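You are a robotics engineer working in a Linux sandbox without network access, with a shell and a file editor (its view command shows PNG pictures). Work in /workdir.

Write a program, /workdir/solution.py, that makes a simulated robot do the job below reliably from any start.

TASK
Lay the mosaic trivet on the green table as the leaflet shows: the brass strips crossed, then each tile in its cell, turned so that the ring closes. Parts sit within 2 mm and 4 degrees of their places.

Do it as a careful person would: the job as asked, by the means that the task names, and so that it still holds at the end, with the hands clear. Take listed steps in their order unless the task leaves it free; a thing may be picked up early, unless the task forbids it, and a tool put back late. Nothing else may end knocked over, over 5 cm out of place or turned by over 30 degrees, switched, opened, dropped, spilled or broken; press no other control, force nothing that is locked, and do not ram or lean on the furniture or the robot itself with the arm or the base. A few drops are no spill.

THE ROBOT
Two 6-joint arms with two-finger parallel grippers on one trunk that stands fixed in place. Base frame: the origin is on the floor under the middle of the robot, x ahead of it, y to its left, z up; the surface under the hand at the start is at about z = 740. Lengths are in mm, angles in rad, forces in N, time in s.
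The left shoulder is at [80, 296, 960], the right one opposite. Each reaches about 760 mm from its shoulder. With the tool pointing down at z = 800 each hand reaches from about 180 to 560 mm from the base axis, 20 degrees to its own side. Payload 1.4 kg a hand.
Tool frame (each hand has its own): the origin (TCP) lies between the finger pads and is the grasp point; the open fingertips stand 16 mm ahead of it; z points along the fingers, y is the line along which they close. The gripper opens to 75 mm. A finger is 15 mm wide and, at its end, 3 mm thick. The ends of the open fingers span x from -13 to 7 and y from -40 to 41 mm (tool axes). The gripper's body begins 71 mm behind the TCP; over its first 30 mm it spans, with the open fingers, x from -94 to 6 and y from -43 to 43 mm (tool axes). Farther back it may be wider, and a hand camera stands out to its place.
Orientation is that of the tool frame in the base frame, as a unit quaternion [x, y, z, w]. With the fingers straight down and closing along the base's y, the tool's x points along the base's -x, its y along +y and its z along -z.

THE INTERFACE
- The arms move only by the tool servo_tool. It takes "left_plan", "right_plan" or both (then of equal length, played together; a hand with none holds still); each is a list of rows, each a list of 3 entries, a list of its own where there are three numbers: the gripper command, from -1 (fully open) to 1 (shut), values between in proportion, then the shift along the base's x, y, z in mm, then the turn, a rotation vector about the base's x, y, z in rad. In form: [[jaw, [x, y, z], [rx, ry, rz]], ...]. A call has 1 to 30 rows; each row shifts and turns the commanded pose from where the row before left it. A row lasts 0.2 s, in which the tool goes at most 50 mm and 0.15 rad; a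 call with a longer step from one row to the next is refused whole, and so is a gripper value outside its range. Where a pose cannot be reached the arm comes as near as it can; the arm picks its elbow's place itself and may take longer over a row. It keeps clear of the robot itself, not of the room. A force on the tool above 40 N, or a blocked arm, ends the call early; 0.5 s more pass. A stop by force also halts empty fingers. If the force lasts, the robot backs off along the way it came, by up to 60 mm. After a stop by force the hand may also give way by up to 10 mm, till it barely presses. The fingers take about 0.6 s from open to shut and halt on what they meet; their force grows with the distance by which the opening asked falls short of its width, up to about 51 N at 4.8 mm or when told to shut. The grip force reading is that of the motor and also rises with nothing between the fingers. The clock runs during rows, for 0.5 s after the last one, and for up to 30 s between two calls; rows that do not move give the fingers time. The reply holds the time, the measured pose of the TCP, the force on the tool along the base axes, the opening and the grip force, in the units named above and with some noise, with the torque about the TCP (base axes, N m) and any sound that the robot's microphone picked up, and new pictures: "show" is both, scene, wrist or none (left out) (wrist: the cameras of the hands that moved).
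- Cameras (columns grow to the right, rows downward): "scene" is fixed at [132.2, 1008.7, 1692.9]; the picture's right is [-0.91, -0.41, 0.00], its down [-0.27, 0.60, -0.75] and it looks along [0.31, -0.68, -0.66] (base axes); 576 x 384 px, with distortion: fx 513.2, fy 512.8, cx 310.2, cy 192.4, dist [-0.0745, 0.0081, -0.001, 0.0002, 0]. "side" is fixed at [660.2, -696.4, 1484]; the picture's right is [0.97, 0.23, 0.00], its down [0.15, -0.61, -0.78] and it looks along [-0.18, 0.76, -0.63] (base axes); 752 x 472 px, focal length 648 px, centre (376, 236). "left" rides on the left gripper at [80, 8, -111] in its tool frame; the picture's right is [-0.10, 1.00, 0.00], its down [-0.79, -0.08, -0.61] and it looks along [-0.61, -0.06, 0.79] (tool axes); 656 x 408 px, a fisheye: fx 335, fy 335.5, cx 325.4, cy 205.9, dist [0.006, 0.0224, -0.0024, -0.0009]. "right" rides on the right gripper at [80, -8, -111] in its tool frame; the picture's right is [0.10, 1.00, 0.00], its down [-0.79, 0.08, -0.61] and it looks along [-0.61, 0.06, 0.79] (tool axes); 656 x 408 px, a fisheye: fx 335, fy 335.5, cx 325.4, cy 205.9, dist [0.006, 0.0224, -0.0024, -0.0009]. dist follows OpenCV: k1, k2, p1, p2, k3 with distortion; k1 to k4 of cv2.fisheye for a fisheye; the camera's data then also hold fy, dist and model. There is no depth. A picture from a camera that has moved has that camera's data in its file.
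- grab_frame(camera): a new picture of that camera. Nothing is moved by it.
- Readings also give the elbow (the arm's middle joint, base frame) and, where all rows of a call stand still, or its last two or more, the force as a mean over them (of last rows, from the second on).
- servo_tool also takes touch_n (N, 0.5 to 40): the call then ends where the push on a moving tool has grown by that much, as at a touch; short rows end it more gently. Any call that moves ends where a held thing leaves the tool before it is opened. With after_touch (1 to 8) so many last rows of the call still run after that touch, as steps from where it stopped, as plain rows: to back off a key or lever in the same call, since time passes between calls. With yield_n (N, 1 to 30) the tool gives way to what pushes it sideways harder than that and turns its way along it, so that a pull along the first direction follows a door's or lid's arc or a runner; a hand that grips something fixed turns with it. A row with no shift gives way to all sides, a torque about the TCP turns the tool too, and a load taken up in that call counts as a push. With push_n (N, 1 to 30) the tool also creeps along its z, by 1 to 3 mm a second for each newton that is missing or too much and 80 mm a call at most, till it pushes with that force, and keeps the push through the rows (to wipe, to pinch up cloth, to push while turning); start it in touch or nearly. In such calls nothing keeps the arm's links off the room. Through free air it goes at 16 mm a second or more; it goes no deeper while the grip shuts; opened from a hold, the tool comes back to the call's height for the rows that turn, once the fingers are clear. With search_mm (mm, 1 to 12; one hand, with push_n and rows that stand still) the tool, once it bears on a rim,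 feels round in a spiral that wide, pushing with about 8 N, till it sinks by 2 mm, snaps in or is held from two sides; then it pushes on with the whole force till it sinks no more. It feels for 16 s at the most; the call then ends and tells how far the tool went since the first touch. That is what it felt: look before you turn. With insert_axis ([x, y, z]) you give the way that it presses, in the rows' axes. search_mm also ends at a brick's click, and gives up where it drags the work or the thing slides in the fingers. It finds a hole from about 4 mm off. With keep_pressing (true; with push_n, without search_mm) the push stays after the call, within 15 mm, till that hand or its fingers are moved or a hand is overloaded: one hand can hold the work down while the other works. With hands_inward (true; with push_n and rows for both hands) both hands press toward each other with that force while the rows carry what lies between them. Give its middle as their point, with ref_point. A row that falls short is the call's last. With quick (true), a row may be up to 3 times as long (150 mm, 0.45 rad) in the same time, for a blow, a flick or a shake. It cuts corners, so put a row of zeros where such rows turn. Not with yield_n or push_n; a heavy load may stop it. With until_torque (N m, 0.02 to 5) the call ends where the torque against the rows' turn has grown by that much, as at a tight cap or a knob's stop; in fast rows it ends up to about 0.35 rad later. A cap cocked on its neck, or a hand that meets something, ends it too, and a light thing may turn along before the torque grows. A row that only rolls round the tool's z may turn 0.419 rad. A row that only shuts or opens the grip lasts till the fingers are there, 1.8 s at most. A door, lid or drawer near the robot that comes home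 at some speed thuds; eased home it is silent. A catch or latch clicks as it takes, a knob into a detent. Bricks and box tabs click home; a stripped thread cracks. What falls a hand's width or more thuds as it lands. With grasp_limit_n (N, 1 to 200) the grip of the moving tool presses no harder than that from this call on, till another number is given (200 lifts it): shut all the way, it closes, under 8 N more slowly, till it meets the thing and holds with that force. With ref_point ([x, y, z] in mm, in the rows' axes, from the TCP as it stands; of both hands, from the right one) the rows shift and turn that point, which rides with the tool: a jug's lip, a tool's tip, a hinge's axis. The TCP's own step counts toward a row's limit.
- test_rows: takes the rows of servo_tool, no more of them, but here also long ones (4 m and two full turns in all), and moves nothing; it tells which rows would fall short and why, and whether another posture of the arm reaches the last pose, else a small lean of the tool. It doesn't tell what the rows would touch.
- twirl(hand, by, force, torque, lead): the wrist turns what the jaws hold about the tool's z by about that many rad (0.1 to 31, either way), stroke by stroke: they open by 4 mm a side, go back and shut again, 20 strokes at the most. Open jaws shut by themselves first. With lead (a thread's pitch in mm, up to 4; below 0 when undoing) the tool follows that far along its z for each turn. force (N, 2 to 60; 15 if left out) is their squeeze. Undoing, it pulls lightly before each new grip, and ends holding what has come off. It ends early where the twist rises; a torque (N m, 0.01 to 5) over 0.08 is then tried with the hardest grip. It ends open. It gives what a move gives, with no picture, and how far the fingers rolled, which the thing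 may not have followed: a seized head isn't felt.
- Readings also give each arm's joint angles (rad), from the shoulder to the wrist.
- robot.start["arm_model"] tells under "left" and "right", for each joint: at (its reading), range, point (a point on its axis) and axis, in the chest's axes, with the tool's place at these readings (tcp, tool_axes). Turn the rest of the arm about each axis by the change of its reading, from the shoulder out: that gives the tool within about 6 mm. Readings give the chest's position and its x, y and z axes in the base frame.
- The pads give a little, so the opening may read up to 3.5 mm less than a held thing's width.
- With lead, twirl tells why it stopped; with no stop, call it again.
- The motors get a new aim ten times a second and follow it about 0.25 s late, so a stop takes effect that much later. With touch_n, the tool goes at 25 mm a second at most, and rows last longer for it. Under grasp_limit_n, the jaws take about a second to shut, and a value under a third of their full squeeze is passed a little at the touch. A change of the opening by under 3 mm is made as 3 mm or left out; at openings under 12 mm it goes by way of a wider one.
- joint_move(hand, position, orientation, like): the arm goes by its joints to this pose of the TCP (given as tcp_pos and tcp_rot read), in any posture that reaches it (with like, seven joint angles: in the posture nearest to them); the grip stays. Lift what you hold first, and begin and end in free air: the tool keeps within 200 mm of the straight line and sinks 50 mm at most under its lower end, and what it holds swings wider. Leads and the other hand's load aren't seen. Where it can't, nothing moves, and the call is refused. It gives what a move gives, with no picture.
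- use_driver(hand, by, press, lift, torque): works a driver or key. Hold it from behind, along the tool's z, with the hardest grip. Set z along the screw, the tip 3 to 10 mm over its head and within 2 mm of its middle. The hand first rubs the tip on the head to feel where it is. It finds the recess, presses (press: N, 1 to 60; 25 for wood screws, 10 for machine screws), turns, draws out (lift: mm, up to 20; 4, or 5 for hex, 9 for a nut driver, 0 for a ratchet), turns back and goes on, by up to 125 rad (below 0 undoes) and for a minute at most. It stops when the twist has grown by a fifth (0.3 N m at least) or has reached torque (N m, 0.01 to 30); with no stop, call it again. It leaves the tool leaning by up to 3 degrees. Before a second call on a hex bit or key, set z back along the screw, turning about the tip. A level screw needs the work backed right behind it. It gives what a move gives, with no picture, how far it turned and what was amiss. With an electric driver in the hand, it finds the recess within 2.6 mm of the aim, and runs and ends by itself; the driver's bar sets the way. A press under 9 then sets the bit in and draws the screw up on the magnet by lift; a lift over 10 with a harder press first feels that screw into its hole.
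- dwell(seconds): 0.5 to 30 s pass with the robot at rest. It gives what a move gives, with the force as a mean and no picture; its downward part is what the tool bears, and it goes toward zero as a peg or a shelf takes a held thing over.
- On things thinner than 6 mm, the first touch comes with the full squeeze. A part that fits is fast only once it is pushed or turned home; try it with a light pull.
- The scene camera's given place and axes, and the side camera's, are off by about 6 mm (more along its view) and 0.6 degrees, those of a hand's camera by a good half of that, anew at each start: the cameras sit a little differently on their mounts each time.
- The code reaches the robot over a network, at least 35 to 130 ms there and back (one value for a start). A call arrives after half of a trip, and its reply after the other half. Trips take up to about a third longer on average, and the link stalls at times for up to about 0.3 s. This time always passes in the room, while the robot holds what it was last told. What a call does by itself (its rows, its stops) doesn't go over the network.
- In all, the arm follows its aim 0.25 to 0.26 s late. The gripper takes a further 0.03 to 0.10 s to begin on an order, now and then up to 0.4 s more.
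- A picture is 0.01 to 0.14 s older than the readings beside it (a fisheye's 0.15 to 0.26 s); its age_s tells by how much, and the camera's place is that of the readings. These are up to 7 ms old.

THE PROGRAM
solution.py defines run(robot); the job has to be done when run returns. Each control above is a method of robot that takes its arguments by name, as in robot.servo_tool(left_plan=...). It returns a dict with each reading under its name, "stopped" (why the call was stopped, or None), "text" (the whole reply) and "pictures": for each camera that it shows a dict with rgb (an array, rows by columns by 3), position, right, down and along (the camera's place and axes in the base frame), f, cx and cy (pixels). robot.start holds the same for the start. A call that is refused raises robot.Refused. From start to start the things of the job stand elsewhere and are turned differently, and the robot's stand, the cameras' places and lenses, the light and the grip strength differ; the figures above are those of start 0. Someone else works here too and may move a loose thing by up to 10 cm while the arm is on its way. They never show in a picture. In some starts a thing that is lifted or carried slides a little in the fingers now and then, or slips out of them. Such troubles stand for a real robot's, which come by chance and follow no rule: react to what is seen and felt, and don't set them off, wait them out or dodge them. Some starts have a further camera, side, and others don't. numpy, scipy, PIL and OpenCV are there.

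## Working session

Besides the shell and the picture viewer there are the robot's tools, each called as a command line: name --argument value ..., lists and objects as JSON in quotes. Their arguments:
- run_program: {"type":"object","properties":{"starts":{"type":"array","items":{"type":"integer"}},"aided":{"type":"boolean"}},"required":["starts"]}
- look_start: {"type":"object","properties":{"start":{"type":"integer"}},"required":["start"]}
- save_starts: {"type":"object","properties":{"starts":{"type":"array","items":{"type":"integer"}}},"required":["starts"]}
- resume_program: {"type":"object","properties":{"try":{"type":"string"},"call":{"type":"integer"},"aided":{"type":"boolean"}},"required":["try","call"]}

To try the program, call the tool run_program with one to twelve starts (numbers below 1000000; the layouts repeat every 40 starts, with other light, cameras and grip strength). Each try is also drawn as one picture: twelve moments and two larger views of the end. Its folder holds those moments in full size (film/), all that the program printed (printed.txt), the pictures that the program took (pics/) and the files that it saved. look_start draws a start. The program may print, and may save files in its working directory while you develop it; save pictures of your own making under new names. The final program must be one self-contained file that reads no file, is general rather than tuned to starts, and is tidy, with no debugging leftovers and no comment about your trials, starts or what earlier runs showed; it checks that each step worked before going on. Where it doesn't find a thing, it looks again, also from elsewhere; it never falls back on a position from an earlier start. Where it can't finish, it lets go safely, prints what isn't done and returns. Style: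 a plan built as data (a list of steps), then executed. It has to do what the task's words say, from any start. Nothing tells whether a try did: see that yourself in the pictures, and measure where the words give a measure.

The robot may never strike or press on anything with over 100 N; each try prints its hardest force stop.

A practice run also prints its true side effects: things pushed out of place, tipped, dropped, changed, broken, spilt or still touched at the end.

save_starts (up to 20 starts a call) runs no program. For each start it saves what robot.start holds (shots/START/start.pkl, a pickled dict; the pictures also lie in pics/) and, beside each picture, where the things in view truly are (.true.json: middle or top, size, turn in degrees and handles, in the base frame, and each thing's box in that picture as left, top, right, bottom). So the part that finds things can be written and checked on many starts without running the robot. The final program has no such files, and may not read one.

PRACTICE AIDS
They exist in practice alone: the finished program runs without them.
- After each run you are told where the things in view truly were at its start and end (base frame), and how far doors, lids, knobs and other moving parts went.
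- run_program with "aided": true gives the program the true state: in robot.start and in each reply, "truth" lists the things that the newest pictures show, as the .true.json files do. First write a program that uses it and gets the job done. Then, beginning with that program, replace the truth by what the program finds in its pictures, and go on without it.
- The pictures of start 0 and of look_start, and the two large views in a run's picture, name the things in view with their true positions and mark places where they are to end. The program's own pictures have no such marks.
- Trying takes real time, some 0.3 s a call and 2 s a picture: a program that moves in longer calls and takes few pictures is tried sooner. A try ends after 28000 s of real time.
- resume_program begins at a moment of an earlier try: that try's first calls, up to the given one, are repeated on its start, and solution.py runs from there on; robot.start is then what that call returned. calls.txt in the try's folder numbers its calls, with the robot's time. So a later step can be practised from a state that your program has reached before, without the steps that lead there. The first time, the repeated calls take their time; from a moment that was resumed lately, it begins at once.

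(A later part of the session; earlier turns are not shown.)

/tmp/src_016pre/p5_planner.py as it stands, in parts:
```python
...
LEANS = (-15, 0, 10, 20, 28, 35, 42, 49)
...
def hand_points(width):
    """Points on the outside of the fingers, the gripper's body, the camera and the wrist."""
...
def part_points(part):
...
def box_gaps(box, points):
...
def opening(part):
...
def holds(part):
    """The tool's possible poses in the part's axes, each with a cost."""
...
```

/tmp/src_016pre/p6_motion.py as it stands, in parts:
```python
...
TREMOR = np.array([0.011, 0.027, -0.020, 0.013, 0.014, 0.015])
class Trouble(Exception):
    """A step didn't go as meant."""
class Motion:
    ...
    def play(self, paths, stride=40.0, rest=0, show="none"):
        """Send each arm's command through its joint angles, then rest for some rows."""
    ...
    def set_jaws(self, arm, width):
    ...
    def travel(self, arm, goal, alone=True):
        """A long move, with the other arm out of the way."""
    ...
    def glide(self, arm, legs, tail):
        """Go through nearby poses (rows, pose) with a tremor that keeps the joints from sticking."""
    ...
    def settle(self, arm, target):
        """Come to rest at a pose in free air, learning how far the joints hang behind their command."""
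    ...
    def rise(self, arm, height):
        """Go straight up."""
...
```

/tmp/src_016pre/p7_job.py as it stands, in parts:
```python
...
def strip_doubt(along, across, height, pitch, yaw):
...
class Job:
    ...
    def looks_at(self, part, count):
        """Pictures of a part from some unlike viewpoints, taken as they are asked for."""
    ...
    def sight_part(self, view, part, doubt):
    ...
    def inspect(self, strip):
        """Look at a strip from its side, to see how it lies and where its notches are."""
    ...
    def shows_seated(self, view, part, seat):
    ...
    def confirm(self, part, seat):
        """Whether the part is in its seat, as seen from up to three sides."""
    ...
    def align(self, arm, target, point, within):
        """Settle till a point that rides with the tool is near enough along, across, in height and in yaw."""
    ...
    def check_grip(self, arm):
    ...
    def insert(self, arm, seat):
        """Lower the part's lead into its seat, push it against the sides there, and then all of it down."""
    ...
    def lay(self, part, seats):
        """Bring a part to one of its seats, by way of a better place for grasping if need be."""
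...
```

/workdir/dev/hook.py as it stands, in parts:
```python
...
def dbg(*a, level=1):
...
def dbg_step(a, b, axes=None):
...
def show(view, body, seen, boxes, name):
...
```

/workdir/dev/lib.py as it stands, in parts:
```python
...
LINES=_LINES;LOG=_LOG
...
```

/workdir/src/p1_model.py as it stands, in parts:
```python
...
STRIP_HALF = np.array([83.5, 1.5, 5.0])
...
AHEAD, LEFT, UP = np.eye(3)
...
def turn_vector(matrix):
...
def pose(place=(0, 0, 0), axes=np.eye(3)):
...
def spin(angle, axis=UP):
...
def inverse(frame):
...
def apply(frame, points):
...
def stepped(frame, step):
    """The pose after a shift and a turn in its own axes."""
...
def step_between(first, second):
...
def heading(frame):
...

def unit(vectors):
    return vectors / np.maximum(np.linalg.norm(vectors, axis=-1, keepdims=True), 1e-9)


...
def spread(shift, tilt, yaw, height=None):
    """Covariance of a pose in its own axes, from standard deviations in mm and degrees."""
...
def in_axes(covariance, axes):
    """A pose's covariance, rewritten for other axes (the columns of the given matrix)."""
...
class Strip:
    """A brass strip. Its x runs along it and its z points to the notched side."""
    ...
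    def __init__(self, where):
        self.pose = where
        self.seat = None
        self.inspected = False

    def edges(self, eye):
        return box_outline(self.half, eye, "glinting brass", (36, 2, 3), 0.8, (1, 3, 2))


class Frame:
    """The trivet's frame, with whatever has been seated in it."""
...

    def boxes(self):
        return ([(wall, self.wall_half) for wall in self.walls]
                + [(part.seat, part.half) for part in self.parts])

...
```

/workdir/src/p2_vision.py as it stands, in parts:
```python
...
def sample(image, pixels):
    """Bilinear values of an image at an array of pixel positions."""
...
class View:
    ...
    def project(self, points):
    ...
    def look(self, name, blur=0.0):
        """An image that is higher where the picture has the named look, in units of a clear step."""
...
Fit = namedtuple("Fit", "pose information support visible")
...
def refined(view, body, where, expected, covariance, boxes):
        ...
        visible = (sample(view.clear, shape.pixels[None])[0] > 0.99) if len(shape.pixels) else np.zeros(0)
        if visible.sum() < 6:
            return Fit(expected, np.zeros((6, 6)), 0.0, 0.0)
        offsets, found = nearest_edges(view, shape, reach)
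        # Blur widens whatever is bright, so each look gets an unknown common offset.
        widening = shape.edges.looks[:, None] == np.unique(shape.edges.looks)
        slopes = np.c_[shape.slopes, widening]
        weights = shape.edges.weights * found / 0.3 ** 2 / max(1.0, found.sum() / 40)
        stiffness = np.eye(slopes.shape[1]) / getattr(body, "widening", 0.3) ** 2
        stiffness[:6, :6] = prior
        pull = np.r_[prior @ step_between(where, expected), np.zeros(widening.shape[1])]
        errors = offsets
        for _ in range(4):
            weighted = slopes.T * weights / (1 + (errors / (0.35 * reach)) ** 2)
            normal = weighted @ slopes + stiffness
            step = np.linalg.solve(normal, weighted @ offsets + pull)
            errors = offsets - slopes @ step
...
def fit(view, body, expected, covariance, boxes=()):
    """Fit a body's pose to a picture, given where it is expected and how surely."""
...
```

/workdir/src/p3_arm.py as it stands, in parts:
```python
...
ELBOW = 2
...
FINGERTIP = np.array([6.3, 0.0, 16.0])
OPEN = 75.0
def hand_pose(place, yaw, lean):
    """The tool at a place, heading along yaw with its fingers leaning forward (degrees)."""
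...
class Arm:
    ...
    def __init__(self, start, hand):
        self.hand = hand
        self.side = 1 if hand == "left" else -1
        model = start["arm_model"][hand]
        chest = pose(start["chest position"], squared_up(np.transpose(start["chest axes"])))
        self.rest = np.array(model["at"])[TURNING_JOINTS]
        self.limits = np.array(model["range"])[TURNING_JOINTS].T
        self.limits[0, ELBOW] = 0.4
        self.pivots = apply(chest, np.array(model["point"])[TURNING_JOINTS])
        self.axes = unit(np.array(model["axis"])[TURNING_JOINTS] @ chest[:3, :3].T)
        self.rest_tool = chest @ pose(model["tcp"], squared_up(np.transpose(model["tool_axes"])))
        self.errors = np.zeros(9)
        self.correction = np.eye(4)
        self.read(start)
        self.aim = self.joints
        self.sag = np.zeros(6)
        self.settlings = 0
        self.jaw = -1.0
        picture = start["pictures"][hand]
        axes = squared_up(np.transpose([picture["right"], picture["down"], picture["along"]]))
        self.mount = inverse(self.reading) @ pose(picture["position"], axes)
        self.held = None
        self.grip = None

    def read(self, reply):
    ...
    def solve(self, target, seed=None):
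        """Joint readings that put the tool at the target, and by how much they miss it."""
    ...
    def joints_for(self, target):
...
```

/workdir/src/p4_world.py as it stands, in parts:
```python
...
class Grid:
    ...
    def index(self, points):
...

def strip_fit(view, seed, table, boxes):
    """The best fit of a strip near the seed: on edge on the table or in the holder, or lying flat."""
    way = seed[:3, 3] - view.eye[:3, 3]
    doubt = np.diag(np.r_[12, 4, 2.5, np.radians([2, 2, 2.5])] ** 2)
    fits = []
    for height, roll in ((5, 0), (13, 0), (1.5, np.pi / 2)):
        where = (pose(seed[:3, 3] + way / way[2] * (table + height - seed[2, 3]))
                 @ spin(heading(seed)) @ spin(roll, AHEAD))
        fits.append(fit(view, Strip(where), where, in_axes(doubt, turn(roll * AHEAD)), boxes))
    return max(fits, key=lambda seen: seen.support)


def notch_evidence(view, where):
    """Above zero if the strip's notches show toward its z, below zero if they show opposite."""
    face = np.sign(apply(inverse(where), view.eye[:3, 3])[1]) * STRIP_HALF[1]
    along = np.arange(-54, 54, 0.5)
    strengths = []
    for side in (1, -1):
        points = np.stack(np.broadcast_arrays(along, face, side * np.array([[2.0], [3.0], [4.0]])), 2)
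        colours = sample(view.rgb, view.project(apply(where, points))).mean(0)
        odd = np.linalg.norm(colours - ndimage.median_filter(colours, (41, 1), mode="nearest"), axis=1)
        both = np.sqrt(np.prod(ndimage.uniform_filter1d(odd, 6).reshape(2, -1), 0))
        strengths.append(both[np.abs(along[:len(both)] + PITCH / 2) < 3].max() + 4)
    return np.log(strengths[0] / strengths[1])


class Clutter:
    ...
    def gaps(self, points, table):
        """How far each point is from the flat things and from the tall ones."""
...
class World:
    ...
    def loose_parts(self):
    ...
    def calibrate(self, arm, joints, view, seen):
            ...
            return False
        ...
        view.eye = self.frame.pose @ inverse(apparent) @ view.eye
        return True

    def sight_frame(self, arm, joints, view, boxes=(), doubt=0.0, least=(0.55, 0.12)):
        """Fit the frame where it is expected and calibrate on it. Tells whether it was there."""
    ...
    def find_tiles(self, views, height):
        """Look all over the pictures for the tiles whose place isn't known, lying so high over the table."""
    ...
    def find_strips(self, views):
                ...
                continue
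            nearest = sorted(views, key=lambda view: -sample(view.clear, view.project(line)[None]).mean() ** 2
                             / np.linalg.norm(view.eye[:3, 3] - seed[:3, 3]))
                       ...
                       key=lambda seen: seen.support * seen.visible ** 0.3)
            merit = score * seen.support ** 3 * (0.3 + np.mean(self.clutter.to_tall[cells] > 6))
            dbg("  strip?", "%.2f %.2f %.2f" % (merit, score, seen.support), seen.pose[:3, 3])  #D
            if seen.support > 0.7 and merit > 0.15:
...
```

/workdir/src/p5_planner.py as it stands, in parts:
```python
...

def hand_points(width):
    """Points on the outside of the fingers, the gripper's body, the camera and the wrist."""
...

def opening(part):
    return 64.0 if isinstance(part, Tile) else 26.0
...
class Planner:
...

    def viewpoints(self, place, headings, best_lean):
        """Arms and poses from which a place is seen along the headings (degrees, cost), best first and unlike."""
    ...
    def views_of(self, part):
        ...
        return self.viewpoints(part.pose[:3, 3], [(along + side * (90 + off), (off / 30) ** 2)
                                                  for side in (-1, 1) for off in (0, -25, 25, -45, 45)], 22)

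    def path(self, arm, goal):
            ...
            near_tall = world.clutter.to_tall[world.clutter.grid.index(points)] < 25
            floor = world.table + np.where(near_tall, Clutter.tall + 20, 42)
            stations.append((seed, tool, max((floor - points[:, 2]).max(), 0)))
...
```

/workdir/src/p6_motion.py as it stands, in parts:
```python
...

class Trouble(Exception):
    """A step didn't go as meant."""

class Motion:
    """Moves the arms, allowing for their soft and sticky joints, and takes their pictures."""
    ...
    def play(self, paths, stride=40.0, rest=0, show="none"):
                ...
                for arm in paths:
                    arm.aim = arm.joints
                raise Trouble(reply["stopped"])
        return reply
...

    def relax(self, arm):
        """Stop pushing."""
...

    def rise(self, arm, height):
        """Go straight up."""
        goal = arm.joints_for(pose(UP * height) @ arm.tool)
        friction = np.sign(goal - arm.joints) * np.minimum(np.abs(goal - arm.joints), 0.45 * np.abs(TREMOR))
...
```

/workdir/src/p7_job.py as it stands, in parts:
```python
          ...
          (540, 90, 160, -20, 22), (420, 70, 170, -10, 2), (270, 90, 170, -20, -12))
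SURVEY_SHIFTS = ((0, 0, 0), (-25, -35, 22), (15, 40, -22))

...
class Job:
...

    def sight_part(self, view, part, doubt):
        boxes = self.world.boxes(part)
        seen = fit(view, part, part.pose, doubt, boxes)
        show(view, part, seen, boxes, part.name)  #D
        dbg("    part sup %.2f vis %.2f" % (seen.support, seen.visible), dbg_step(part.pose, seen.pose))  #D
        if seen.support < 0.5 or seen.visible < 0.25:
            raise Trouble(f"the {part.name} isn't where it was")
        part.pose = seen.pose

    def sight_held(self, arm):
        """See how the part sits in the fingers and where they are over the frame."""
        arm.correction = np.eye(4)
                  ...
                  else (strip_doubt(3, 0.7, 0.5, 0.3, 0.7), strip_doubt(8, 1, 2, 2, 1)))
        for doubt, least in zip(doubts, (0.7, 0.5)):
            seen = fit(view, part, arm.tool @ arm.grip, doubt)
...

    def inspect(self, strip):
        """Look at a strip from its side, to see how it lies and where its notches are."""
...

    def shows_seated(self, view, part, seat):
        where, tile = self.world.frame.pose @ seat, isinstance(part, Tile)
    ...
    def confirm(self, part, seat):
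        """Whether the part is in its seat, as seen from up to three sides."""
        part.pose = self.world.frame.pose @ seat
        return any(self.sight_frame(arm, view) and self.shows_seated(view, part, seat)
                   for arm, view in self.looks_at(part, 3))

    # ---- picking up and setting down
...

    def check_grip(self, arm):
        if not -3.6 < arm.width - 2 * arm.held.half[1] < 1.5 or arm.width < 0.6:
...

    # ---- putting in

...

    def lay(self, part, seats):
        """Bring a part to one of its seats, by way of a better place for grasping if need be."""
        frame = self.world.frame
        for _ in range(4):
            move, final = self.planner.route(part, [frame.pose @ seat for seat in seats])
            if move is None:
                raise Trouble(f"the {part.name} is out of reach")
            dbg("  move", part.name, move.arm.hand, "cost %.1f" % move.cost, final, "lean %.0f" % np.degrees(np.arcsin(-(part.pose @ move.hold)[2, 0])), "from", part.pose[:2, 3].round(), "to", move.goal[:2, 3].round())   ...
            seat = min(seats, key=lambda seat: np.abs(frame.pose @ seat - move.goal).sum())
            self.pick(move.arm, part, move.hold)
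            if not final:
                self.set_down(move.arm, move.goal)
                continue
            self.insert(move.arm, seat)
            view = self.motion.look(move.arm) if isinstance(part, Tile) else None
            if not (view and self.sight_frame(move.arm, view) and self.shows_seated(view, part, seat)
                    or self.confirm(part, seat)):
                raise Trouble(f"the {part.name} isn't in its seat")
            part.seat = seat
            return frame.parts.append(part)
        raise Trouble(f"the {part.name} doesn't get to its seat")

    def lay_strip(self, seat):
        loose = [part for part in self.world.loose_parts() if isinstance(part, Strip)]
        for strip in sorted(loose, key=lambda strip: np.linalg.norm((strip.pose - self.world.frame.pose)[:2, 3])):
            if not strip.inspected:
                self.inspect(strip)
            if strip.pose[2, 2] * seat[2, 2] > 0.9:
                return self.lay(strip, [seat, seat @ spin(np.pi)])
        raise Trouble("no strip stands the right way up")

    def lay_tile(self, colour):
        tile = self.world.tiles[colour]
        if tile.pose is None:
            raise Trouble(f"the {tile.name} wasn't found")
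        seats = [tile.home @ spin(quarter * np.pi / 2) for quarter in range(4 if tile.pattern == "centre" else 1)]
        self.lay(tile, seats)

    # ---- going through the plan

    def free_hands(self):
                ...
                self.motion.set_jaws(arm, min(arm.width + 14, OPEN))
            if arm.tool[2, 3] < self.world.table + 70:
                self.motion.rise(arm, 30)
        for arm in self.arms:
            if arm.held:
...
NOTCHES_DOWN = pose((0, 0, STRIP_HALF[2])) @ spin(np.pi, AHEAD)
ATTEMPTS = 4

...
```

```bash
cd /workdir && sed -i 's|getattr(body, "widening", 0.3)|0.3|' src/p2_vision.py && python - <<'E'
def edit(p,pairs):
    s=open(p).read()
    for a,b in pairs:
        assert a in s,(p,a)
        s=s.replace(a,b)
    open(p,'w').write(s)
def between(p,a,b,new):
    s=open(p).read();i=s.index(a);j=s.index(b,i) if b else len(s)
    open(p,'w').write(s[:i]+new+s[j:])
edit('src/p1_model.py',[("""        self.inspected = False

""","""        self.inspected = False

    @property
    def flat(self):
        return abs(self.pose[2, 1]) > abs(self.pose[2, 2])

"""),("""def unit(vectors):""",'''def uppermost(frame):
    """The quarter turns about a pose's x that make its z point most nearly up."""
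    return spin(np.pi / 2 * round(np.arctan2(-frame[2, 1], frame[2, 2]) / (np.pi / 2)), AHEAD)


def levelled(frame):
    return pose(frame[:3, 3]) @ spin(heading(frame)) @ inverse(uppermost(frame))


def unit(vectors):''')])
between('src/p4_world.py','def strip_fit(','def notch_evidence','''def strip_fit(view, seed, table, boxes, flat):
    """The best fit near the seed of a strip that lies flat or stands on edge, on the table or on something."""
    way, lying = seed[:3, 3] - view.eye[:3, 3], spin(flat * np.pi / 2, AHEAD)
    best = Fit(seed, None, 0.0, 0.0)
    for height, slope in ((1.5, 2), (14, 5), (23.5, 2)) if flat else ((5, 2), (13, 2), (13, 6)):
        where = pose(seed[:3, 3] + way / way[2] * (table + height - seed[2, 3])) @ spin(heading(seed)) @ lying
        doubt = np.diag(np.r_[12, 5, 2.5, np.radians([2, slope, 2.5])] ** 2)
        seen = fit(view, Strip(where), where, in_axes(doubt, lying[:3, :3]), boxes)
        best = max(best, seen, key=lambda other: other.support)
        if not 0.25 < best.support < 0.9 and height > 10:
            break
    return best


def telling(view, seed):
    """How well a picture shows a strip, and whether it lies flat or stands."""
    line = apply(seed, np.outer(np.linspace(-80, 80, 17), AHEAD))
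    eye = apply(inverse(seed), view.eye[:3, 3])
    aside, above = np.abs(unit(eye[1:]))
    return sample(view.clear, view.project(line)[None]).mean() ** 2 * (0.4 + abs(above - aside)) / (eye @ eye)


''')
between('src/p4_world.py','            nearest = sorted(views, key=lambda view: -sample','            merit = score','''            shown = sorted(views, key=lambda view: -telling(view, seed))[:2]
            ways = [[strip_fit(view, seed, self.table, self.boxes(), flat) for view in shown] for flat in (False, True)]
            seen = max(max(ways, key=lambda fits: sum(seen.support for seen in fits)),
                       key=lambda seen: seen.support * seen.visible ** 0.3)
''')
edit('src/p4_world.py',[('''"%.2f %.2f %.2f" % (merit, score, seen.support), seen.pose[:3, 3])''','''"%.2f %.2f %.2f" % (merit, score, seen.support), seen.pose[:3, 3], [[round(100 * f.support) for f in w] for w in ways])''')])

between('src/p5_planner.py','LEANS = ','def hand_points','''LEANS = (-15, 0, 10, 20, 28, 35, 41, 46, 50, 53)
HOVER = 40.0
ARM_BEAM = pose((0, 0, 795)), np.array([192.0, 500.0, 50.0])

# A pinch lies so far back from the part's middle, with the jaws so wide, and may be askew by
# some degrees, which reaches farther. Only an exact pinch tells how the part sits in the fingers.
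Pinch = namedtuple("Pinch", "back width askew exact cost")
TILE_PINCHES = (Pinch(0, 64, 0, True, 0), Pinch(12, 64, 0, True, 1),
                *(Pinch(17, 75, askew, False, 2 + abs(askew) / 12) for askew in (0, -12, 12, -24, 24)))
STANDING_PINCHES = (Pinch(14, 26, 0, True, 0), Pinch(50, 26, 0, True, 1.5),
                    *(Pinch(50, 15, askew, False, 2 + abs(askew) / 10) for askew in (-15, 15, -30, 30)))
FLAT_PINCHES = (Pinch(0, 30, 0, True, 0), Pinch(50, 30, 0, False, 2),
                *(Pinch(0, 36, askew, False, 5) for askew in (-25, 25)))

# The tool's pose in the part's axes is twist @ hold before the fingers close, and hold after.
Grasp = namedtuple("Grasp", "arm hold twist width exact")
Move = namedtuple("Move", "cost grasp goal")


''')
between('src/p5_planner.py','def opening(part):','    def viewpoints','''def extent(part, direction):
    """The part's size along a direction given in its own axes."""
    return 2 * np.abs(direction[:3]) @ part.half


def grasp_pose(height, back, lean):
    """The tool with the lowest corner of its fingertips at this height."""
    middle = height + 5.8 * abs(np.sin(np.radians(lean)))
    return hand_pose((-back, 0, middle), 0, lean) @ pose((-0.5, 0, -FINGERTIP[2]))


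def grasps(part, arms):
    """All ways to take hold of the part as it lies, each as a move that goes nowhere yet."""
    if isinstance(part, Tile):
        pinches, quarters, axis, height = TILE_PINCHES, range(4), UP, 0.0
    elif part.flat:
        pinches, quarters, axis, height = FLAT_PINCHES, (0, 2), UP, -STRIP_HALF[1]
    else:
        pinches, quarters, axis, height = STANDING_PINCHES, (0, 2), AHEAD, -2.0
    for arm, pinch, quarter, lean in product(arms, pinches, quarters, LEANS):
        side = uppermost(part.pose) @ spin(quarter * np.pi / 2)
        # A leaning finger has to stay between the strips that cross the one it holds.
        back = pinch.back - (0.4 * max(lean - 15, 0) if pinch is STANDING_PINCHES[0] else 0)
        twist = side @ spin(np.radians(pinch.askew), axis) @ inverse(side)
        yield Move(pinch.cost + ((lean - 15) / 20) ** 2,
                   Grasp(arm, side @ grasp_pose(height, back, lean), twist, pinch.width, pinch.exact), None)


def cheapest(moves):
    return sorted((move for move in moves if move.cost < np.inf), key=lambda move: move.cost)


def best_of_each_arm(moves):
    return list({move.grasp.arm: move for move in moves[::-1]}.values())


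class Planner:
    """Chooses arms, grasps and paths by what the arms can reach and what is in the way."""

    def __init__(self, world):
        self.world = world
        self.troubled = []

    @staticmethod
    def strain(arm, tool):
        """A cost that rises near the ends of the joints' ranges and is endless out of reach."""
        if tool[2, 2] > -0.3:
            return np.inf
        joints, miss = arm.solve(tool)
        if miss > 1:
            return np.inf
        room = np.minimum(joints - arm.limits[0], arm.limits[1] - joints)
        margins = np.where(np.arange(6) == ELBOW, 0.5, 0.2)
        return (7 * np.sum(np.maximum(1 - room / margins, 0) ** 2)
                + 0.6 * (joints[4] - np.pi / 2) ** 2 + 0.05 * joints[5] ** 2)

    def crowding(self, tool, width, boxes):
        """A cost that rises as the hand, leaning a little more than meant, comes near anything."""
        local = hand_points(width)
        points = apply(tool @ pose(FINGERTIP) @ spin(0.05, LEFT) @ pose(-FINGERTIP), local)
        flat, tall = self.world.clutter.gaps(points, self.world.table)
        for box in boxes:
            flat = np.minimum(flat, box_gaps(box, points))
        tall = np.minimum(tall, box_gaps(ARM_BEAM, points))
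        behind = FINGERTIP[2] - local[:, 2]
        flat = np.where(behind > 0, np.minimum(flat, points[:, 2] - self.world.table), flat)
        margins = 3 + 0.14 * behind
        return ((np.where(behind > 40, 12, 2) * np.clip(1 - flat / margins, 0, 3) ** 2).max()
                + 6 * np.clip(1 - tall / (margins + 12), 0, 3).max() ** 2)

    def cost(self, arm, tool, width, boxes):
        """What it costs to bring the hand down to this pose."""
        strain = self.strain(arm, tool)
        if strain < np.inf:
            strain = max(strain, self.strain(arm, pose(UP * HOVER) @ tool))
        if strain == np.inf:
            return strain
        again = sum(other is arm and np.linalg.norm(step_between(where, tool) / np.repeat([80, 0.5], 3)) < 1
                    for other, where in self.troubled)
        return strain + self.crowding(tool, width, boxes) + 3 * again

    def picking(self, part, moves, where):
        """The moves with the cost added of picking the part up there, cheapest first."""
        boxes = self.world.boxes(part)
        return cheapest(Move(cost + self.cost(grasp.arm, where @ grasp.twist @ grasp.hold, grasp.width, boxes),
                             grasp, goal) for cost, grasp, goal in moves)

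    def placing(self, part, moves, goals, weight=1):
        """The moves taken on to each of their arm's goals, cheapest first."""
        boxes = self.world.boxes(part)
        return cheapest(Move(cost + weight * self.cost(grasp.arm, goal @ grasp.hold,
                                                       extent(part, grasp.hold[:, 1]), boxes), grasp, goal)
                        for cost, grasp, _ in moves for goal in goals[grasp.arm])

    def route(self, part, goals):
        """The next move toward the goals that each arm has, and whether it gets there or only to a better grasp."""
        ways = list(grasps(part, self.world.arms.values()))
        exact = [move for move in ways if move.grasp.exact]
        picks = self.picking(part, exact, part.pose)
        level = np.abs(part.pose[2, :3]).max() > 0.9995 or isinstance(part, Tile)
        direct = self.placing(part, picks, goals, 2)[:1] if level else []
        if direct and direct[0].cost < 6:
            return direct[0], True
        if not picks or picks[0].cost > 3:
            picks = cheapest(picks + self.picking(part, [move for move in ways if not move.grasp.exact], part.pose))
        spots = dict.fromkeys(goals, self.free_spots(part))
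        finishes = best_of_each_arm(self.placing(part, exact, goals, 2))
        staged = []
        for first in best_of_each_arm(picks):
            for stop in self.placing(part, [first], spots)[:12]:
                staged += [stop._replace(cost=stop.cost + second.cost + 2)
                           for second in self.picking(part, finishes, stop.goal)]
        best = min(direct + staged, key=lambda move: move.cost, default=None)
        if best is None:
            raise Trouble(f"the {part.name} is out of reach")
        return best, any(best is move for move in direct)

    def free_spots(self, part):
        """Poses for the part on bare table within easy reach."""
        world, spots = self.world, []
        boxes, lying = world.boxes(part), inverse(uppermost(part.pose))
        for x, y, yaw in product(range(270, 420, 35), range(-240, 241, 60), range(0, 360, 30)):
            where = pose((x, y, world.table + extent(part, lying[2]) / 2)) @ spin(np.radians(yaw)) @ lying
            points = apply(where, part_points(part))
            room = min([world.clutter.to_covered[world.clutter.grid.index(points)].min()]
                       + [(np.abs(apply(inverse(other), points)) - half)[:, :2].max(1).min() for other, half in boxes])
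            spots.append((min(room, 45) - 0.03 * np.hypot(x - 330, y - np.clip(part.pose[1, 3], -120, 120)), where))
        return [where for _, where in sorted(spots, key=lambda spot: -spot[0])[:72]]

    def resting_place(self, arm):
        """Where the arm can set down what it holds."""
        part, hold = arm.held, inverse(arm.grip)
        part.pose = hand_pose((300, 0, 0), 0, 20) @ arm.grip
        part.pose[:3, 3] = arm.tool[:3, 3]
        moves = self.placing(part, [Move(0, Grasp(arm, hold, np.eye(4), 0, False), None)],
                             {arm: self.free_spots(part)})
        if not moves:
            raise Trouble(f"there is no room to set the {part.name} down")
        return moves[0].goal

''')
edit('src/p5_planner.py',[("(0, -25, 25, -45, 45)], 22)","(0, -25, 25, -45, 45)],\n                               0 if part.flat else 28)"),
("Clutter.tall + 20, 42)","Clutter.tall + 20, 48)")])
edit('src/p3_arm.py',[("        self.settlings = 0\n","        self.settlings = 0\n        self.adrift = False\n")])
edit('src/p6_motion.py',[("""                    arm.aim = arm.joints
""","""                    arm.aim, arm.adrift = arm.joints, True
"""),('''    def relax(self, arm):''','''    def regain(self, arm):
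        """Find out, in free air, where a stop has left the arm's command."""
        arm.sag = np.zeros(6)
        self.play({arm: [arm.aim + TREMOR * size * (-1) ** row for row, size in enumerate(np.linspace(1, 0, 12))]})
        arm.aim, arm.adrift = arm.joints, False

    def relax(self, arm):'''),
('''    def rise(self, arm, height):
        """Go straight up."""
        goal = arm.joints_for(pose(UP * height) @ arm.tool)''','''    def rise(self, arm, height, way=UP):
        """Go straight up, or straight along the given way."""
        goal = arm.joints_for(pose(way * height) @ arm.tool)''')])

p='src/p7_job.py'
between(p,'    def sight_part(','    def sight_held','''    def sight_part(self, view, part, doubt):
        """Find a part near where it is thought to lie. Tells whether it was there."""
        boxes = self.world.boxes(part)
        seen = fit(view, part, part.pose, in_axes(doubt, inverse(uppermost(part.pose))[:3, :3]), boxes)
        show(view, part, seen, boxes, part.name)  #D
        dbg("    part sup %.2f vis %.2f" % (seen.support, seen.visible), dbg_step(part.pose, seen.pose, levelled(part.pose) @ uppermost(part.pose)))  #D
        if seen.support > 0.5 and seen.visible > 0.25:
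            part.pose = seen.pose
        return part.pose is seen.pose and seen.support > 0.5

''')
edit(p,[("(0.7, 0.5))","(0.7, 0.6))"),("        return part.pose is seen.pose and seen.support > 0.5\n","            return True\n        return False\n")])
between(p,'    def inspect(','    def shows_seated','''    def inspect_strip(self, strip):
        """Look at a strip from its side, to see how it lies and where its notches are."""
        for _, view in self.looks_at(strip, 3):
            boxes = self.world.boxes(strip)
            seen, other = (strip_fit(view, strip.pose, self.world.table, boxes, flat)
                           for flat in (strip.flat, not strip.flat))
            dbg("    side", "%.2f %.2f" % (seen.support, other.support))  #D
            seen = other if other.support > seen.support + 0.15 else seen
            show(view, strip, seen, boxes, "side")  #D
            evidence = notch_evidence(view, seen.pose)
            dbg("    side sup %.2f vis %.2f notch %.2f" % (seen.support, seen.visible, evidence), seen.pose[:3, 3], np.degrees(seen.pose[2, :2]))  #D
            if seen.support > 0.65 and seen.visible > 0.5 and abs(evidence) > 0.6:
                strip.pose = levelled(seen.pose) if abs(seen.pose[2, 0]) < 0.045 else seen.pose
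                strip.pose = strip.pose @ spin(0 if evidence > 0 else np.pi, AHEAD)
                strip.inspected = True
                return
        raise Trouble("a strip isn't where it was")

    def inspect_tile(self, tile):
        """Find a tile that lies only roughly where it is thought to."""
        for _, view in self.looks_at(tile, 2):
            rough, tile.pose = tile.pose, None
            self.world.find_tiles([view], 0)
            if tile.pose is not None:
                return
            tile.pose = rough
        raise Trouble(f"the {tile.name} isn't where it was")

''')
between(p,'    def check_grip(','    # ---- putting in','''    def check_grip(self, arm, slack=0.0):
        excess = arm.width - extent(arm.held, arm.grip[1])
        if not -3.6 - slack < excess < 1.8 + slack or arm.width < 0.6:
            part, arm.held = arm.held, None
            raise Trouble(f"the {part.name} isn't between the fingers")

    def touch_down(self, arm, target):
        """Lower the fingertips onto whatever is under them, which is thought to be at the target."""
        for beyond in (7, 14):
            self.motion.glide(arm, [(6, pose(-UP * beyond) @ target)], 4)
            short = (arm.tool @ pose(FINGERTIP) - target @ pose(FINGERTIP))[2, 3]
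            dbg("    touch %.1f" % short)  #D
            if short > 3 - beyond:
                break
        return short

    def pick(self, part, grasp):
        motion, arm, tile = self.motion, grasp.arm, isinstance(part, Tile)
        tips = np.r_[0, 0, FINGERTIP[2], 1]

        def tool(lift=0.0):
            return pose(UP * lift) @ part.pose @ grasp.twist @ grasp.hold

        motion.set_jaws(arm, grasp.width)
        motion.travel(arm, pose(unit(tool()[:3, 0] * (1, 1, 0)) * (0 if tile else 30)) @ tool(HOVER))
        if not self.sight_part(motion.look(arm), part, spread(8, 2, 6, 4) if tile else strip_doubt(3, 5, 1.5, 0.7, 3)):
            raise Trouble(f"the {part.name} isn't where it was")
        motion.play({arm: [arm.joints_for(tool(22)) + arm.sag]}, 15.0)
        if tile:
            motion.settle(arm, tool(1))
            self.sight_part(motion.look(arm), part, spread(2, 1, 2))
            self.align(arm, tool(), tips, (4, 3, 1.8, 2.5))
        elif grasp.exact and not part.flat and abs(part.pose[2, 0]) < 0.045:
            part.pose = pose(UP * self.touch_down(arm, tool(-3))) @ part.pose
            self.sight_part(motion.look(arm), part, strip_doubt(4, 2, 0.4, 0.7, 1))
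            self.align(arm, tool(), tips, (3, 1.5, 2, 1.2))
        else:
            motion.settle(arm, tool(8))
            self.sight_part(motion.look(arm), part, strip_doubt(3, 2, 1, 0.7, 1))
            self.align(arm, tool(8), tips, (5, 2, 5, 2))
            motion.glide(arm, [(6, tool(-6))], 4)
        motion.set_jaws(arm, 0)
        dbg("    width", arm.width)  #D
        grip = inverse(grasp.hold)
        slip = step_between(grip, inverse(arm.tool) @ part.pose @ grasp.twist)
        closing = np.tile(np.abs(grasp.hold[:3, 1]) > 0.5, 2)
        arm.held, arm.grip = part, stepped(grip, slip * (closing ^ [True, True, True, False, False, False]))
        self.check_grip(arm, 0 if grasp.exact else 14)
        motion.rise(arm, 34)

    def let_go(self, arm, width):
        self.motion.relax(arm)
        arm.held.pose, arm.held = arm.tool @ arm.grip, None
        self.motion.set_jaws(arm, width)
        self.motion.rise(arm, 30)

    def set_down(self, arm, goal):
        part = arm.held
        self.motion.travel(arm, pose(UP * 20) @ goal @ inverse(arm.grip))
        self.motion.glide(arm, [(8, pose(UP * -7) @ goal @ inverse(arm.grip))], 5)
        self.let_go(arm, min(arm.width + 15, OPEN))
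        part.pose = levelled(part.pose)
        part.pose[2, 3] = goal[2, 3]

    def take(self, part, goals):
        """Pick the part up for one of the goals and give the move, or else only bring it to a better place."""
        move, final = self.planner.route(part, goals)
        dbg("  move", part.name, move.grasp.arm.hand, "cost %.1f" % move.cost, final, "lean %.0f" % np.degrees(np.arcsin(-(part.pose @ move.grasp.hold)[2, 0])), "back %.0f" % np.linalg.norm(apply(move.grasp.hold, (0, 0, 16))[:2]), "twist %.0f" % np.degrees(np.linalg.norm(turn_vector(move.grasp.twist[:3, :3]))), "from", part.pose[:2, 3].round(), "to", move.goal[:2, 3].round())  #D
        self.pick(part, move.grasp)
        if final:
            return move
        self.set_down(move.grasp.arm, move.goal)
        if isinstance(part, Strip):
            part.inspected = False
        elif not move.grasp.exact:
            self.inspect_tile(part)
        return None

    # ---- turning strips over

    def stand_up(self, strip, seat):
        """Stand a flat strip on edge, the way up that the seat needs, by passing it from hand to hand."""
        place = pose((*HANDOVER[:2], self.world.table + HANDOVER[2]))
        goals = {arm: [place @ spin(arm.side * np.pi / 4, AHEAD) @ spin(about) @ inverse(uppermost(seat))
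                       for about in (0, np.pi)] for arm in self.arms}
        move = self.take(strip, goals)
        if move is None:
            return
        motion, giver = self.motion, move.grasp.arm
        taker = next(arm for arm in self.arms if arm is not giver)
        motion.travel(giver, move.goal @ inverse(giver.grip))
        motion.settle(giver, move.goal @ inverse(giver.grip))
        strip.pose = giver.tool @ giver.grip
        side = uppermost(move.goal @ inverse(uppermost(seat)) @ uppermost(seat)) if 0 else uppermost(seat)
        side = side @ spin(0 if strip.pose[0, 0] > 0 else np.pi)

        def tool(depth):
            return strip.pose @ side @ grasp_pose(STRIP_HALF[2] - depth, 50, 10)

        def finds_strip(depth):
            motion.set_jaws(taker, 30)
            motion.settle(taker, tool(depth))
            motion.set_jaws(taker, 0)
            dbg("    probe", depth, taker.width, giver.width, dbg_step(tool(depth), taker.tool))  #D
            return taker.width > 0.6

        motion.set_jaws(taker, 30)
        motion.travel(taker, tool(-50), alone=False)
        self.sight_part(motion.look(taker), strip, strip_doubt(3, 3, 3, 1, 1)) if 0 else motion.look(taker)  #D
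        first = next((depth for depth in range(-6, 20, 4) if finds_strip(depth)), None)
        if first is None or not finds_strip(first + 4):
            motion.rise(taker, 60, -taker.tool[:3, 2])
            raise Trouble("the other hand doesn't find the strip")
        giver.held, taker.held = None, strip
        taker.grip = inverse(side @ grasp_pose(-2, 50, 10))
        motion.set_jaws(giver, 30)
        motion.rise(giver, 60, -giver.tool[:3, 2])
        self.check_grip(taker)
        self.set_down(taker, self.planner.resting_place(taker))
        strip.inspected = False

    def lay_flat(self, strip):
        """Tip over a strip that stands the wrong way up."""
        tipped = pose((0, 0, 3)) @ spin(np.pi / 4, AHEAD)
        spots = [spot @ uppermost(spot) @ tipped @ inverse(uppermost(spot))
                 for spot in self.planner.free_spots(strip)[:24]]
        move = self.take(strip, dict.fromkeys(self.arms, spots))
        if move:
            self.set_down(move.grasp.arm, move.goal)
            strip.inspected = False

''')
edit(p,[("side = uppermost(move.goal @ inverse(uppermost(seat)) @ uppermost(seat)) if 0 else uppermost(seat)\n        side = side @ spin(","side = uppermost(seat) @ spin("),
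("self.sight_part(motion.look(taker), strip, strip_doubt(3, 3, 3, 1, 1)) if 0 else motion.look(taker)","motion.look(taker)"),
("SURVEY_SHIFTS = ","HANDOVER = (420.0, 0.0, 130.0)\nSURVEY_SHIFTS = ")])
between(p,'    def lay(self','    # ---- going through','''    def lay(self, part, seats):
        """Move a part toward one of its seats. Tells whether it is in."""
        frame = self.world.frame
        move = self.take(part, dict.fromkeys(self.arms, [frame.pose @ seat for seat in seats]))
        if move is None:
            return False
        arm, seat = move.grasp.arm, min(seats, key=lambda seat: np.abs(frame.pose @ seat - move.goal).sum())
        self.insert(arm, seat)
        view = self.motion.look(arm) if isinstance(part, Tile) else None
        if not (view and self.sight_frame(arm, view) and self.shows_seated(view, part, seat)
                or self.confirm(part, seat)):
            raise Trouble(f"the {part.name} isn't in its seat")
        frame.take_in(part, seat)
        return True

    def already_in(self, part, seats):
        """Whether a part that was taken for loose is in one of its seats after all."""
        frame = self.world.frame
        for seat in seats:
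            off = step_between(frame.pose @ seat, part.pose)
            if np.linalg.norm(off[:3]) < 10 and np.linalg.norm(off[3:]) < 0.15 and self.confirm(part, seat):
                frame.take_in(part, seat)
                return True
        return False

    def choose_strip(self, seat):
        """The nearest strip that stands the right way up, else a flat one, else any."""
        middle = (self.world.frame.pose @ seat)[:3, 3]
        loose = sorted((part for part in self.world.loose_parts() if isinstance(part, Strip)),
                       key=lambda strip: np.linalg.norm(strip.pose[:3, 3] - middle))
        for strip in loose:
            if not strip.inspected:
                self.inspect_strip(strip)
            if strip.pose[2, 2] * seat[2, 2] > 0.7:
                return strip
        if len(loose) + len(self.world.frame.parts) < 4 and not any(strip.flat for strip in loose):
            raise Trouble("a strip wasn't found")
        return max(loose, key=lambda strip: strip.flat)

    def lay_strip(self, seat):
        seats = [seat, seat @ spin(np.pi)]
        for _ in range(MOVES):
            strip = self.choose_strip(seat)
            if strip.flat:
                self.stand_up(strip, seat)
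            elif strip.pose[2, 2] * seat[2, 2] < 0:
                self.lay_flat(strip)
            elif self.already_in(strip, seats) or self.lay(strip, seats):
                return
        raise Trouble("no strip gets to the seat")

    def lay_tile(self, colour):
        tile = self.world.tiles[colour]
        if tile.pose is None:
            raise Trouble(f"the {tile.name} wasn't found")
        seats = [tile.home @ spin(quarter * np.pi / 2) for quarter in range(4 if tile.pattern == "centre" else 1)]
        if not (self.already_in(tile, seats) or any(self.lay(tile, seats) for _ in range(MOVES))):
            raise Trouble(f"the {tile.name} doesn't get to its seat")

''')
edit(p,[("""        part.pose = self.world.frame.pose @ seat
        return any(self.sight_frame(arm, view) and self.shows_seated(view, part, seat)
                   for arm, view in self.looks_at(part, 3))
""","""        seen, part.pose = part.pose, self.world.frame.pose @ seat
        if any(self.sight_frame(arm, view) and self.shows_seated(view, part, seat)
               for arm, view in self.looks_at(part, 3)):
            return True
        part.pose = seen
        return False
"""),("""            if arm.tool[2, 3] < self.world.table + 70:
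                self.motion.rise(arm, 30)
""","""            if arm.tool[2, 3] < self.world.table + 80:
                self.motion.rise(arm, 50 if arm.adrift else 35)
            if arm.adrift:
                self.motion.regain(arm)
"""),("ATTEMPTS = 4","ATTEMPTS, MOVES = 5, 7")])
edit('src/p1_model.py',[("""    def boxes(self):
        return ([(wall""","""    def take_in(self, part, seat):
        part.seat = seat
        self.parts.append(part)

    def boxes(self):
        return ([(wall""")])
# Trouble is needed by the planner too
s=open('src/p6_motion.py').read();i=s.index('class Trouble');j=s.index('class Motion');t=s[i:j];open('src/p6_motion.py','w').write(s[:i]+s[j:])
edit('src/p5_planner.py',[("def hand_points(",t+"def hand_points(")])
E
./build.sh && cd dev && python - <<'E'
s=open('t4.py').read()
a=s.index("    out=[]")
s=s[:a]+'''    for l in LINES:
        if 'strip?' in l and float(l.split()[2])>0.05: print('   ',' '.join(l.split()[2:]))
    exec(open('t18.py').read())
'''
open('t4.py','w').write(s)
open('t18.py','w').write('''
def fmt(t,goals):
    t0=time.time()
    try: m,f=P.route(t,goals)
    except Trouble: return 'NONE'
    g=m.grasp
    return '%s%.1f%s/%d/%d%s'%(g.arm.hand[0],m.cost,'' if f else 'S',round(np.degrees(np.arcsin(-(t.pose@g.hold)[2,0]))),round(np.linalg.norm(apply(g.hold,(0,0,16))[:2])),'' if g.exact else 'x%d'%round(np.degrees(np.linalg.norm(turn_vector(g.twist[:3,:3])))))
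P=Planner(W);arms=list(W.arms.values());t0=time.time()
print('   ',*[c[:3]+':'+fmt(t,dict.fromkeys(arms,[W.frame.pose@t.home])) for c,t in W.tiles.items() if t.pose is not None],'%.0fs'%(time.time()-t0))
''')
E
(python t4.py 0 7 19 > /tmp/a.txt 2>&1 & python t4.py 20 26 12 > /tmp/b.txt 2>&1; wait); cat /tmp/a.txt /tmp/b.txt | cut -c1-260
```

```text
1906 solution.py
0 29 s ['1.0', '0.8', '0.2', '1.0', '5.1', '5.1', '3.0'] [' 9 [531.   109.42 751.55] -0.2729051462441798 [ 54.45   1.47  -2.18 -32.48]'] 9 ['0.94', '0.90', '0.87', '0.91', '0.05', '0.01'] 4
    0.94 0.90 0.93 [ 512.15 -132.45 752.3 ] [[61, 93], [76, 37]]
    0.90 0.85 0.93 [514.55 -58.13 745.06] [[93, 91], [11, 87]]
    0.87 0.84 0.93 [510.97 -20.91 746.62] [[93, 88], [27, 55]]
    0.91 0.81 0.95 [514.2 -95.57 741.91] [[95, 95], [48, 31]]
    bla:l0.2/20/0 ora:l0.6/28/0 red:r7.1S/46/12 pur:l4.6S/41/0 tea:l3.4/-16/0 gre:l15.2S/36/0 blu:r12.7S/28/0 yel:r17.9S/47/17x12 bro:l10.3/28/0 35s
7 30 s ['2.5', '0.6', '1.5', '3.1', '1.0', '2.0', '3.1'] [' 9 [531.17 -90.36 751.73] 0.13613046787714658 [ 39.11  -0.23 -13.05  -6.36]'] 9 ['1.10', '0.65', '0.85', '0.79', '0.04', '0.06'] 4
    1.10 1.15 0.90 [ 501.98 -208.7 750.69] [[90, 73], [33, 88]]
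    0.65 1.05 0.88 [ 489.07 -408.82 749.82] [[90, 88], [58, 87]]
    0.85 0.89 0.90 [ 454.36 -333.07 751.66] [[74, 90], [21, 89]]
    0.79 0.86 0.89 [ 454.16 -369.11 751.42] [[73, 89], [18, 88]]
    0.06 0.36 0.51 [653. 139.87 754.18] [[21, 43], [24, 51]]
    bla:r0.1/20/0 ora:l4.0S/35/0 red:r3.9S/28/0 pur:r0.8/-1/0 tea:r16.8S/50/17x12 gre:r11.2/41/0 blu:r18.9S/40/12 yel:r13.6/41/12 bro:l11.7S/10/0 42s
19 28 s ['6.2', '1.6', '2.3', '3.6', '0.7', '2.4', '4.9'] [' 9 [529.81 -91.41 751.75] -0.36761475579709957 [ 49.31  -6.18  -4.71 -22.93]'] 9 ['1.23', '1.17', '1.05', '0.80', '0.01'] 4
    1.23 1.02 0.98 [ 438.26 -287.59 750.75] [[98, 84], [29, 76]]
    1.17 0.98 0.97 [ 436.65 -324.69 752.61] [[97, 68], [49, 65]]
    1.05 0.94 0.95 [ 444.99 -257.48 743.91] [[90, 95], [50, 71]]
    0.80 0.66 0.98 [ 361.25 -210.8 755.21] [[98, 92], [36, 88]]
    bla:l3.8/50/0 ora:r0.5/28/0 red:r8.4S/34/17x24 pur:r0.1/10/0 tea:l3.2S/19/0 gre:l11.9S/10/0 blu:r14.0S/20/0 yel:r13.4S/40/0 bro:l14.3/46/0 30s
20 29 s ['0.6', '0.8', '1.5', '5.1', '3.3', '5.8', '3.8'] [' 10 [481.78   8.65 751.79] 0.12038626204733548 [ 84.37 -11.03  -2.2   -9.69]'] 9 ['0.99', '1.01', '0.72', '0.78', '0.01'] 4
    0.99 0.91 0.99 [ 372.77 -147.19 739.94] [[49, 93], [96, 99]]
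    1.01 0.86 0.97 [ 429.3 -308.53 744.84] [[97, 94], [54, 43]]
    0.72 0.85 0.87 [ 496.02 -247.67 752.02] [[87, 93], [87, 47]]
    0.78 0.78 0.91 [ 485.79 -210.77 751.63] [[91, 91], [76, 65]]
    bla:l2.1/41/0 ora:l0.2/20/0 red:r5.2S/28/0 pur:r3.3/46/0 tea:l3.7S/20/0 gre:r9.7/20/0 blu:l16.2S/34/12 yel:r11.8/41/0 bro:l9.7/10/0 30s
26 29 s ['0.2', '1.8', '5.7', '2.4', '8.3', '5.1', '6.5'] [' 10 [480.06   9.6  751.79] -0.2086092228273445 [84.37 -0.76 -3.06 -9.88]'] 9 ['0.97', '1.26', '1.06', '0.75', '0.00', '0.03', '0.05', '0.01'] 4
    0.97 0.97 0.91 [ 479.46 -292.57 752.38] [[91, 80], [23, 82]]
    1.26 0.97 1.00 [ 478.32 -252.9 744.1 ] [[84, 100], [87, 67]]
    1.06 0.88 0.97 [255.63 -74.73 746.25] [[94, 97], [51, 52]]
    0.75 0.69 0.94 [ 484.4 -189.19 745.9 ] [[94, 84], [34, 84]]
    bla:l2.2/41/0 ora:l1.3/29/0 red:r3.9S/35/0 pur:l6.3S/40/0 tea:l14.4S/52/17x12 gre:r12.5/40/0 blu:r11.1/35/0 yel:r16.7S/41/17x12 bro:r12.2S/19/0 38s
12 29 s ['2.0', '0.3', '0.1', '3.3', '4.4', '4.1', '4.2'] [' 9 [480.21 108.88 751.73] -0.02630834956094423 [59.54 -4.71 -3.32 -6.63]'] 9 ['0.65', '0.55', '0.40', '0.45', '0.03', '0.02', '0.00', '0.00', '0.00', '0.00'] 4
    0.65 0.76 0.87 [ 385.42 -153.81 753.02] [[100, 87], [35, 88]]
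    0.55 0.64 0.87 [ 372.68 -119.49 753.2 ] [[87, 100], [84, 22]]
    0.40 0.57 0.82 [358.63 -39.24 742.17] [[82, 90], [29, 69]]
    0.45 0.53 0.87 [354.76 -80. 752.55] [[87, 87], [31, 90]]
    bla:l0.6/28/0 ora:l2.3S/10/0 red:r10.3S/35/0 pur:l6.8S/41/12 tea:l1.0/27/0 gre:l9.6/20/0 blu:l11.1/35/0 yel:l13.6S/41/0 bro:r9.7/20/0 33s
```

```bash
cd /workdir; ls; ls runs | tail -20; wc -l src/*.py; cat build.sh
```

```text
__pycache__
build.sh
dev
pics
runs
shots
solution.py
src
start0
tr.sh
view
009_start19
009_start20
009_start23
009_start25
009_start26
009_start5
009_start7
010_start0
011_start0
012_start0
013_start0
014_start0
015_start0
015_start1
015_start2
015_start3
016_start0
016_start1
016_start2
016_start3
  316 src/p1_model.py
  201 src/p2_vision.py
  122 src/p3_arm.py
  409 src/p4_world.py
  231 src/p5_planner.py
   88 src/p6_motion.py
  477 src/p7_job.py
 1844 total
#!/bin/sh
cd /workdir
if [ "$1" = final ]; then cat src/p*.py | grep -v '#D$' > solution.py; else cat src/p*.py dev/hook.py $2 > solution.py; fi
python -m py_compile solution.py && wc -l solution.py
```

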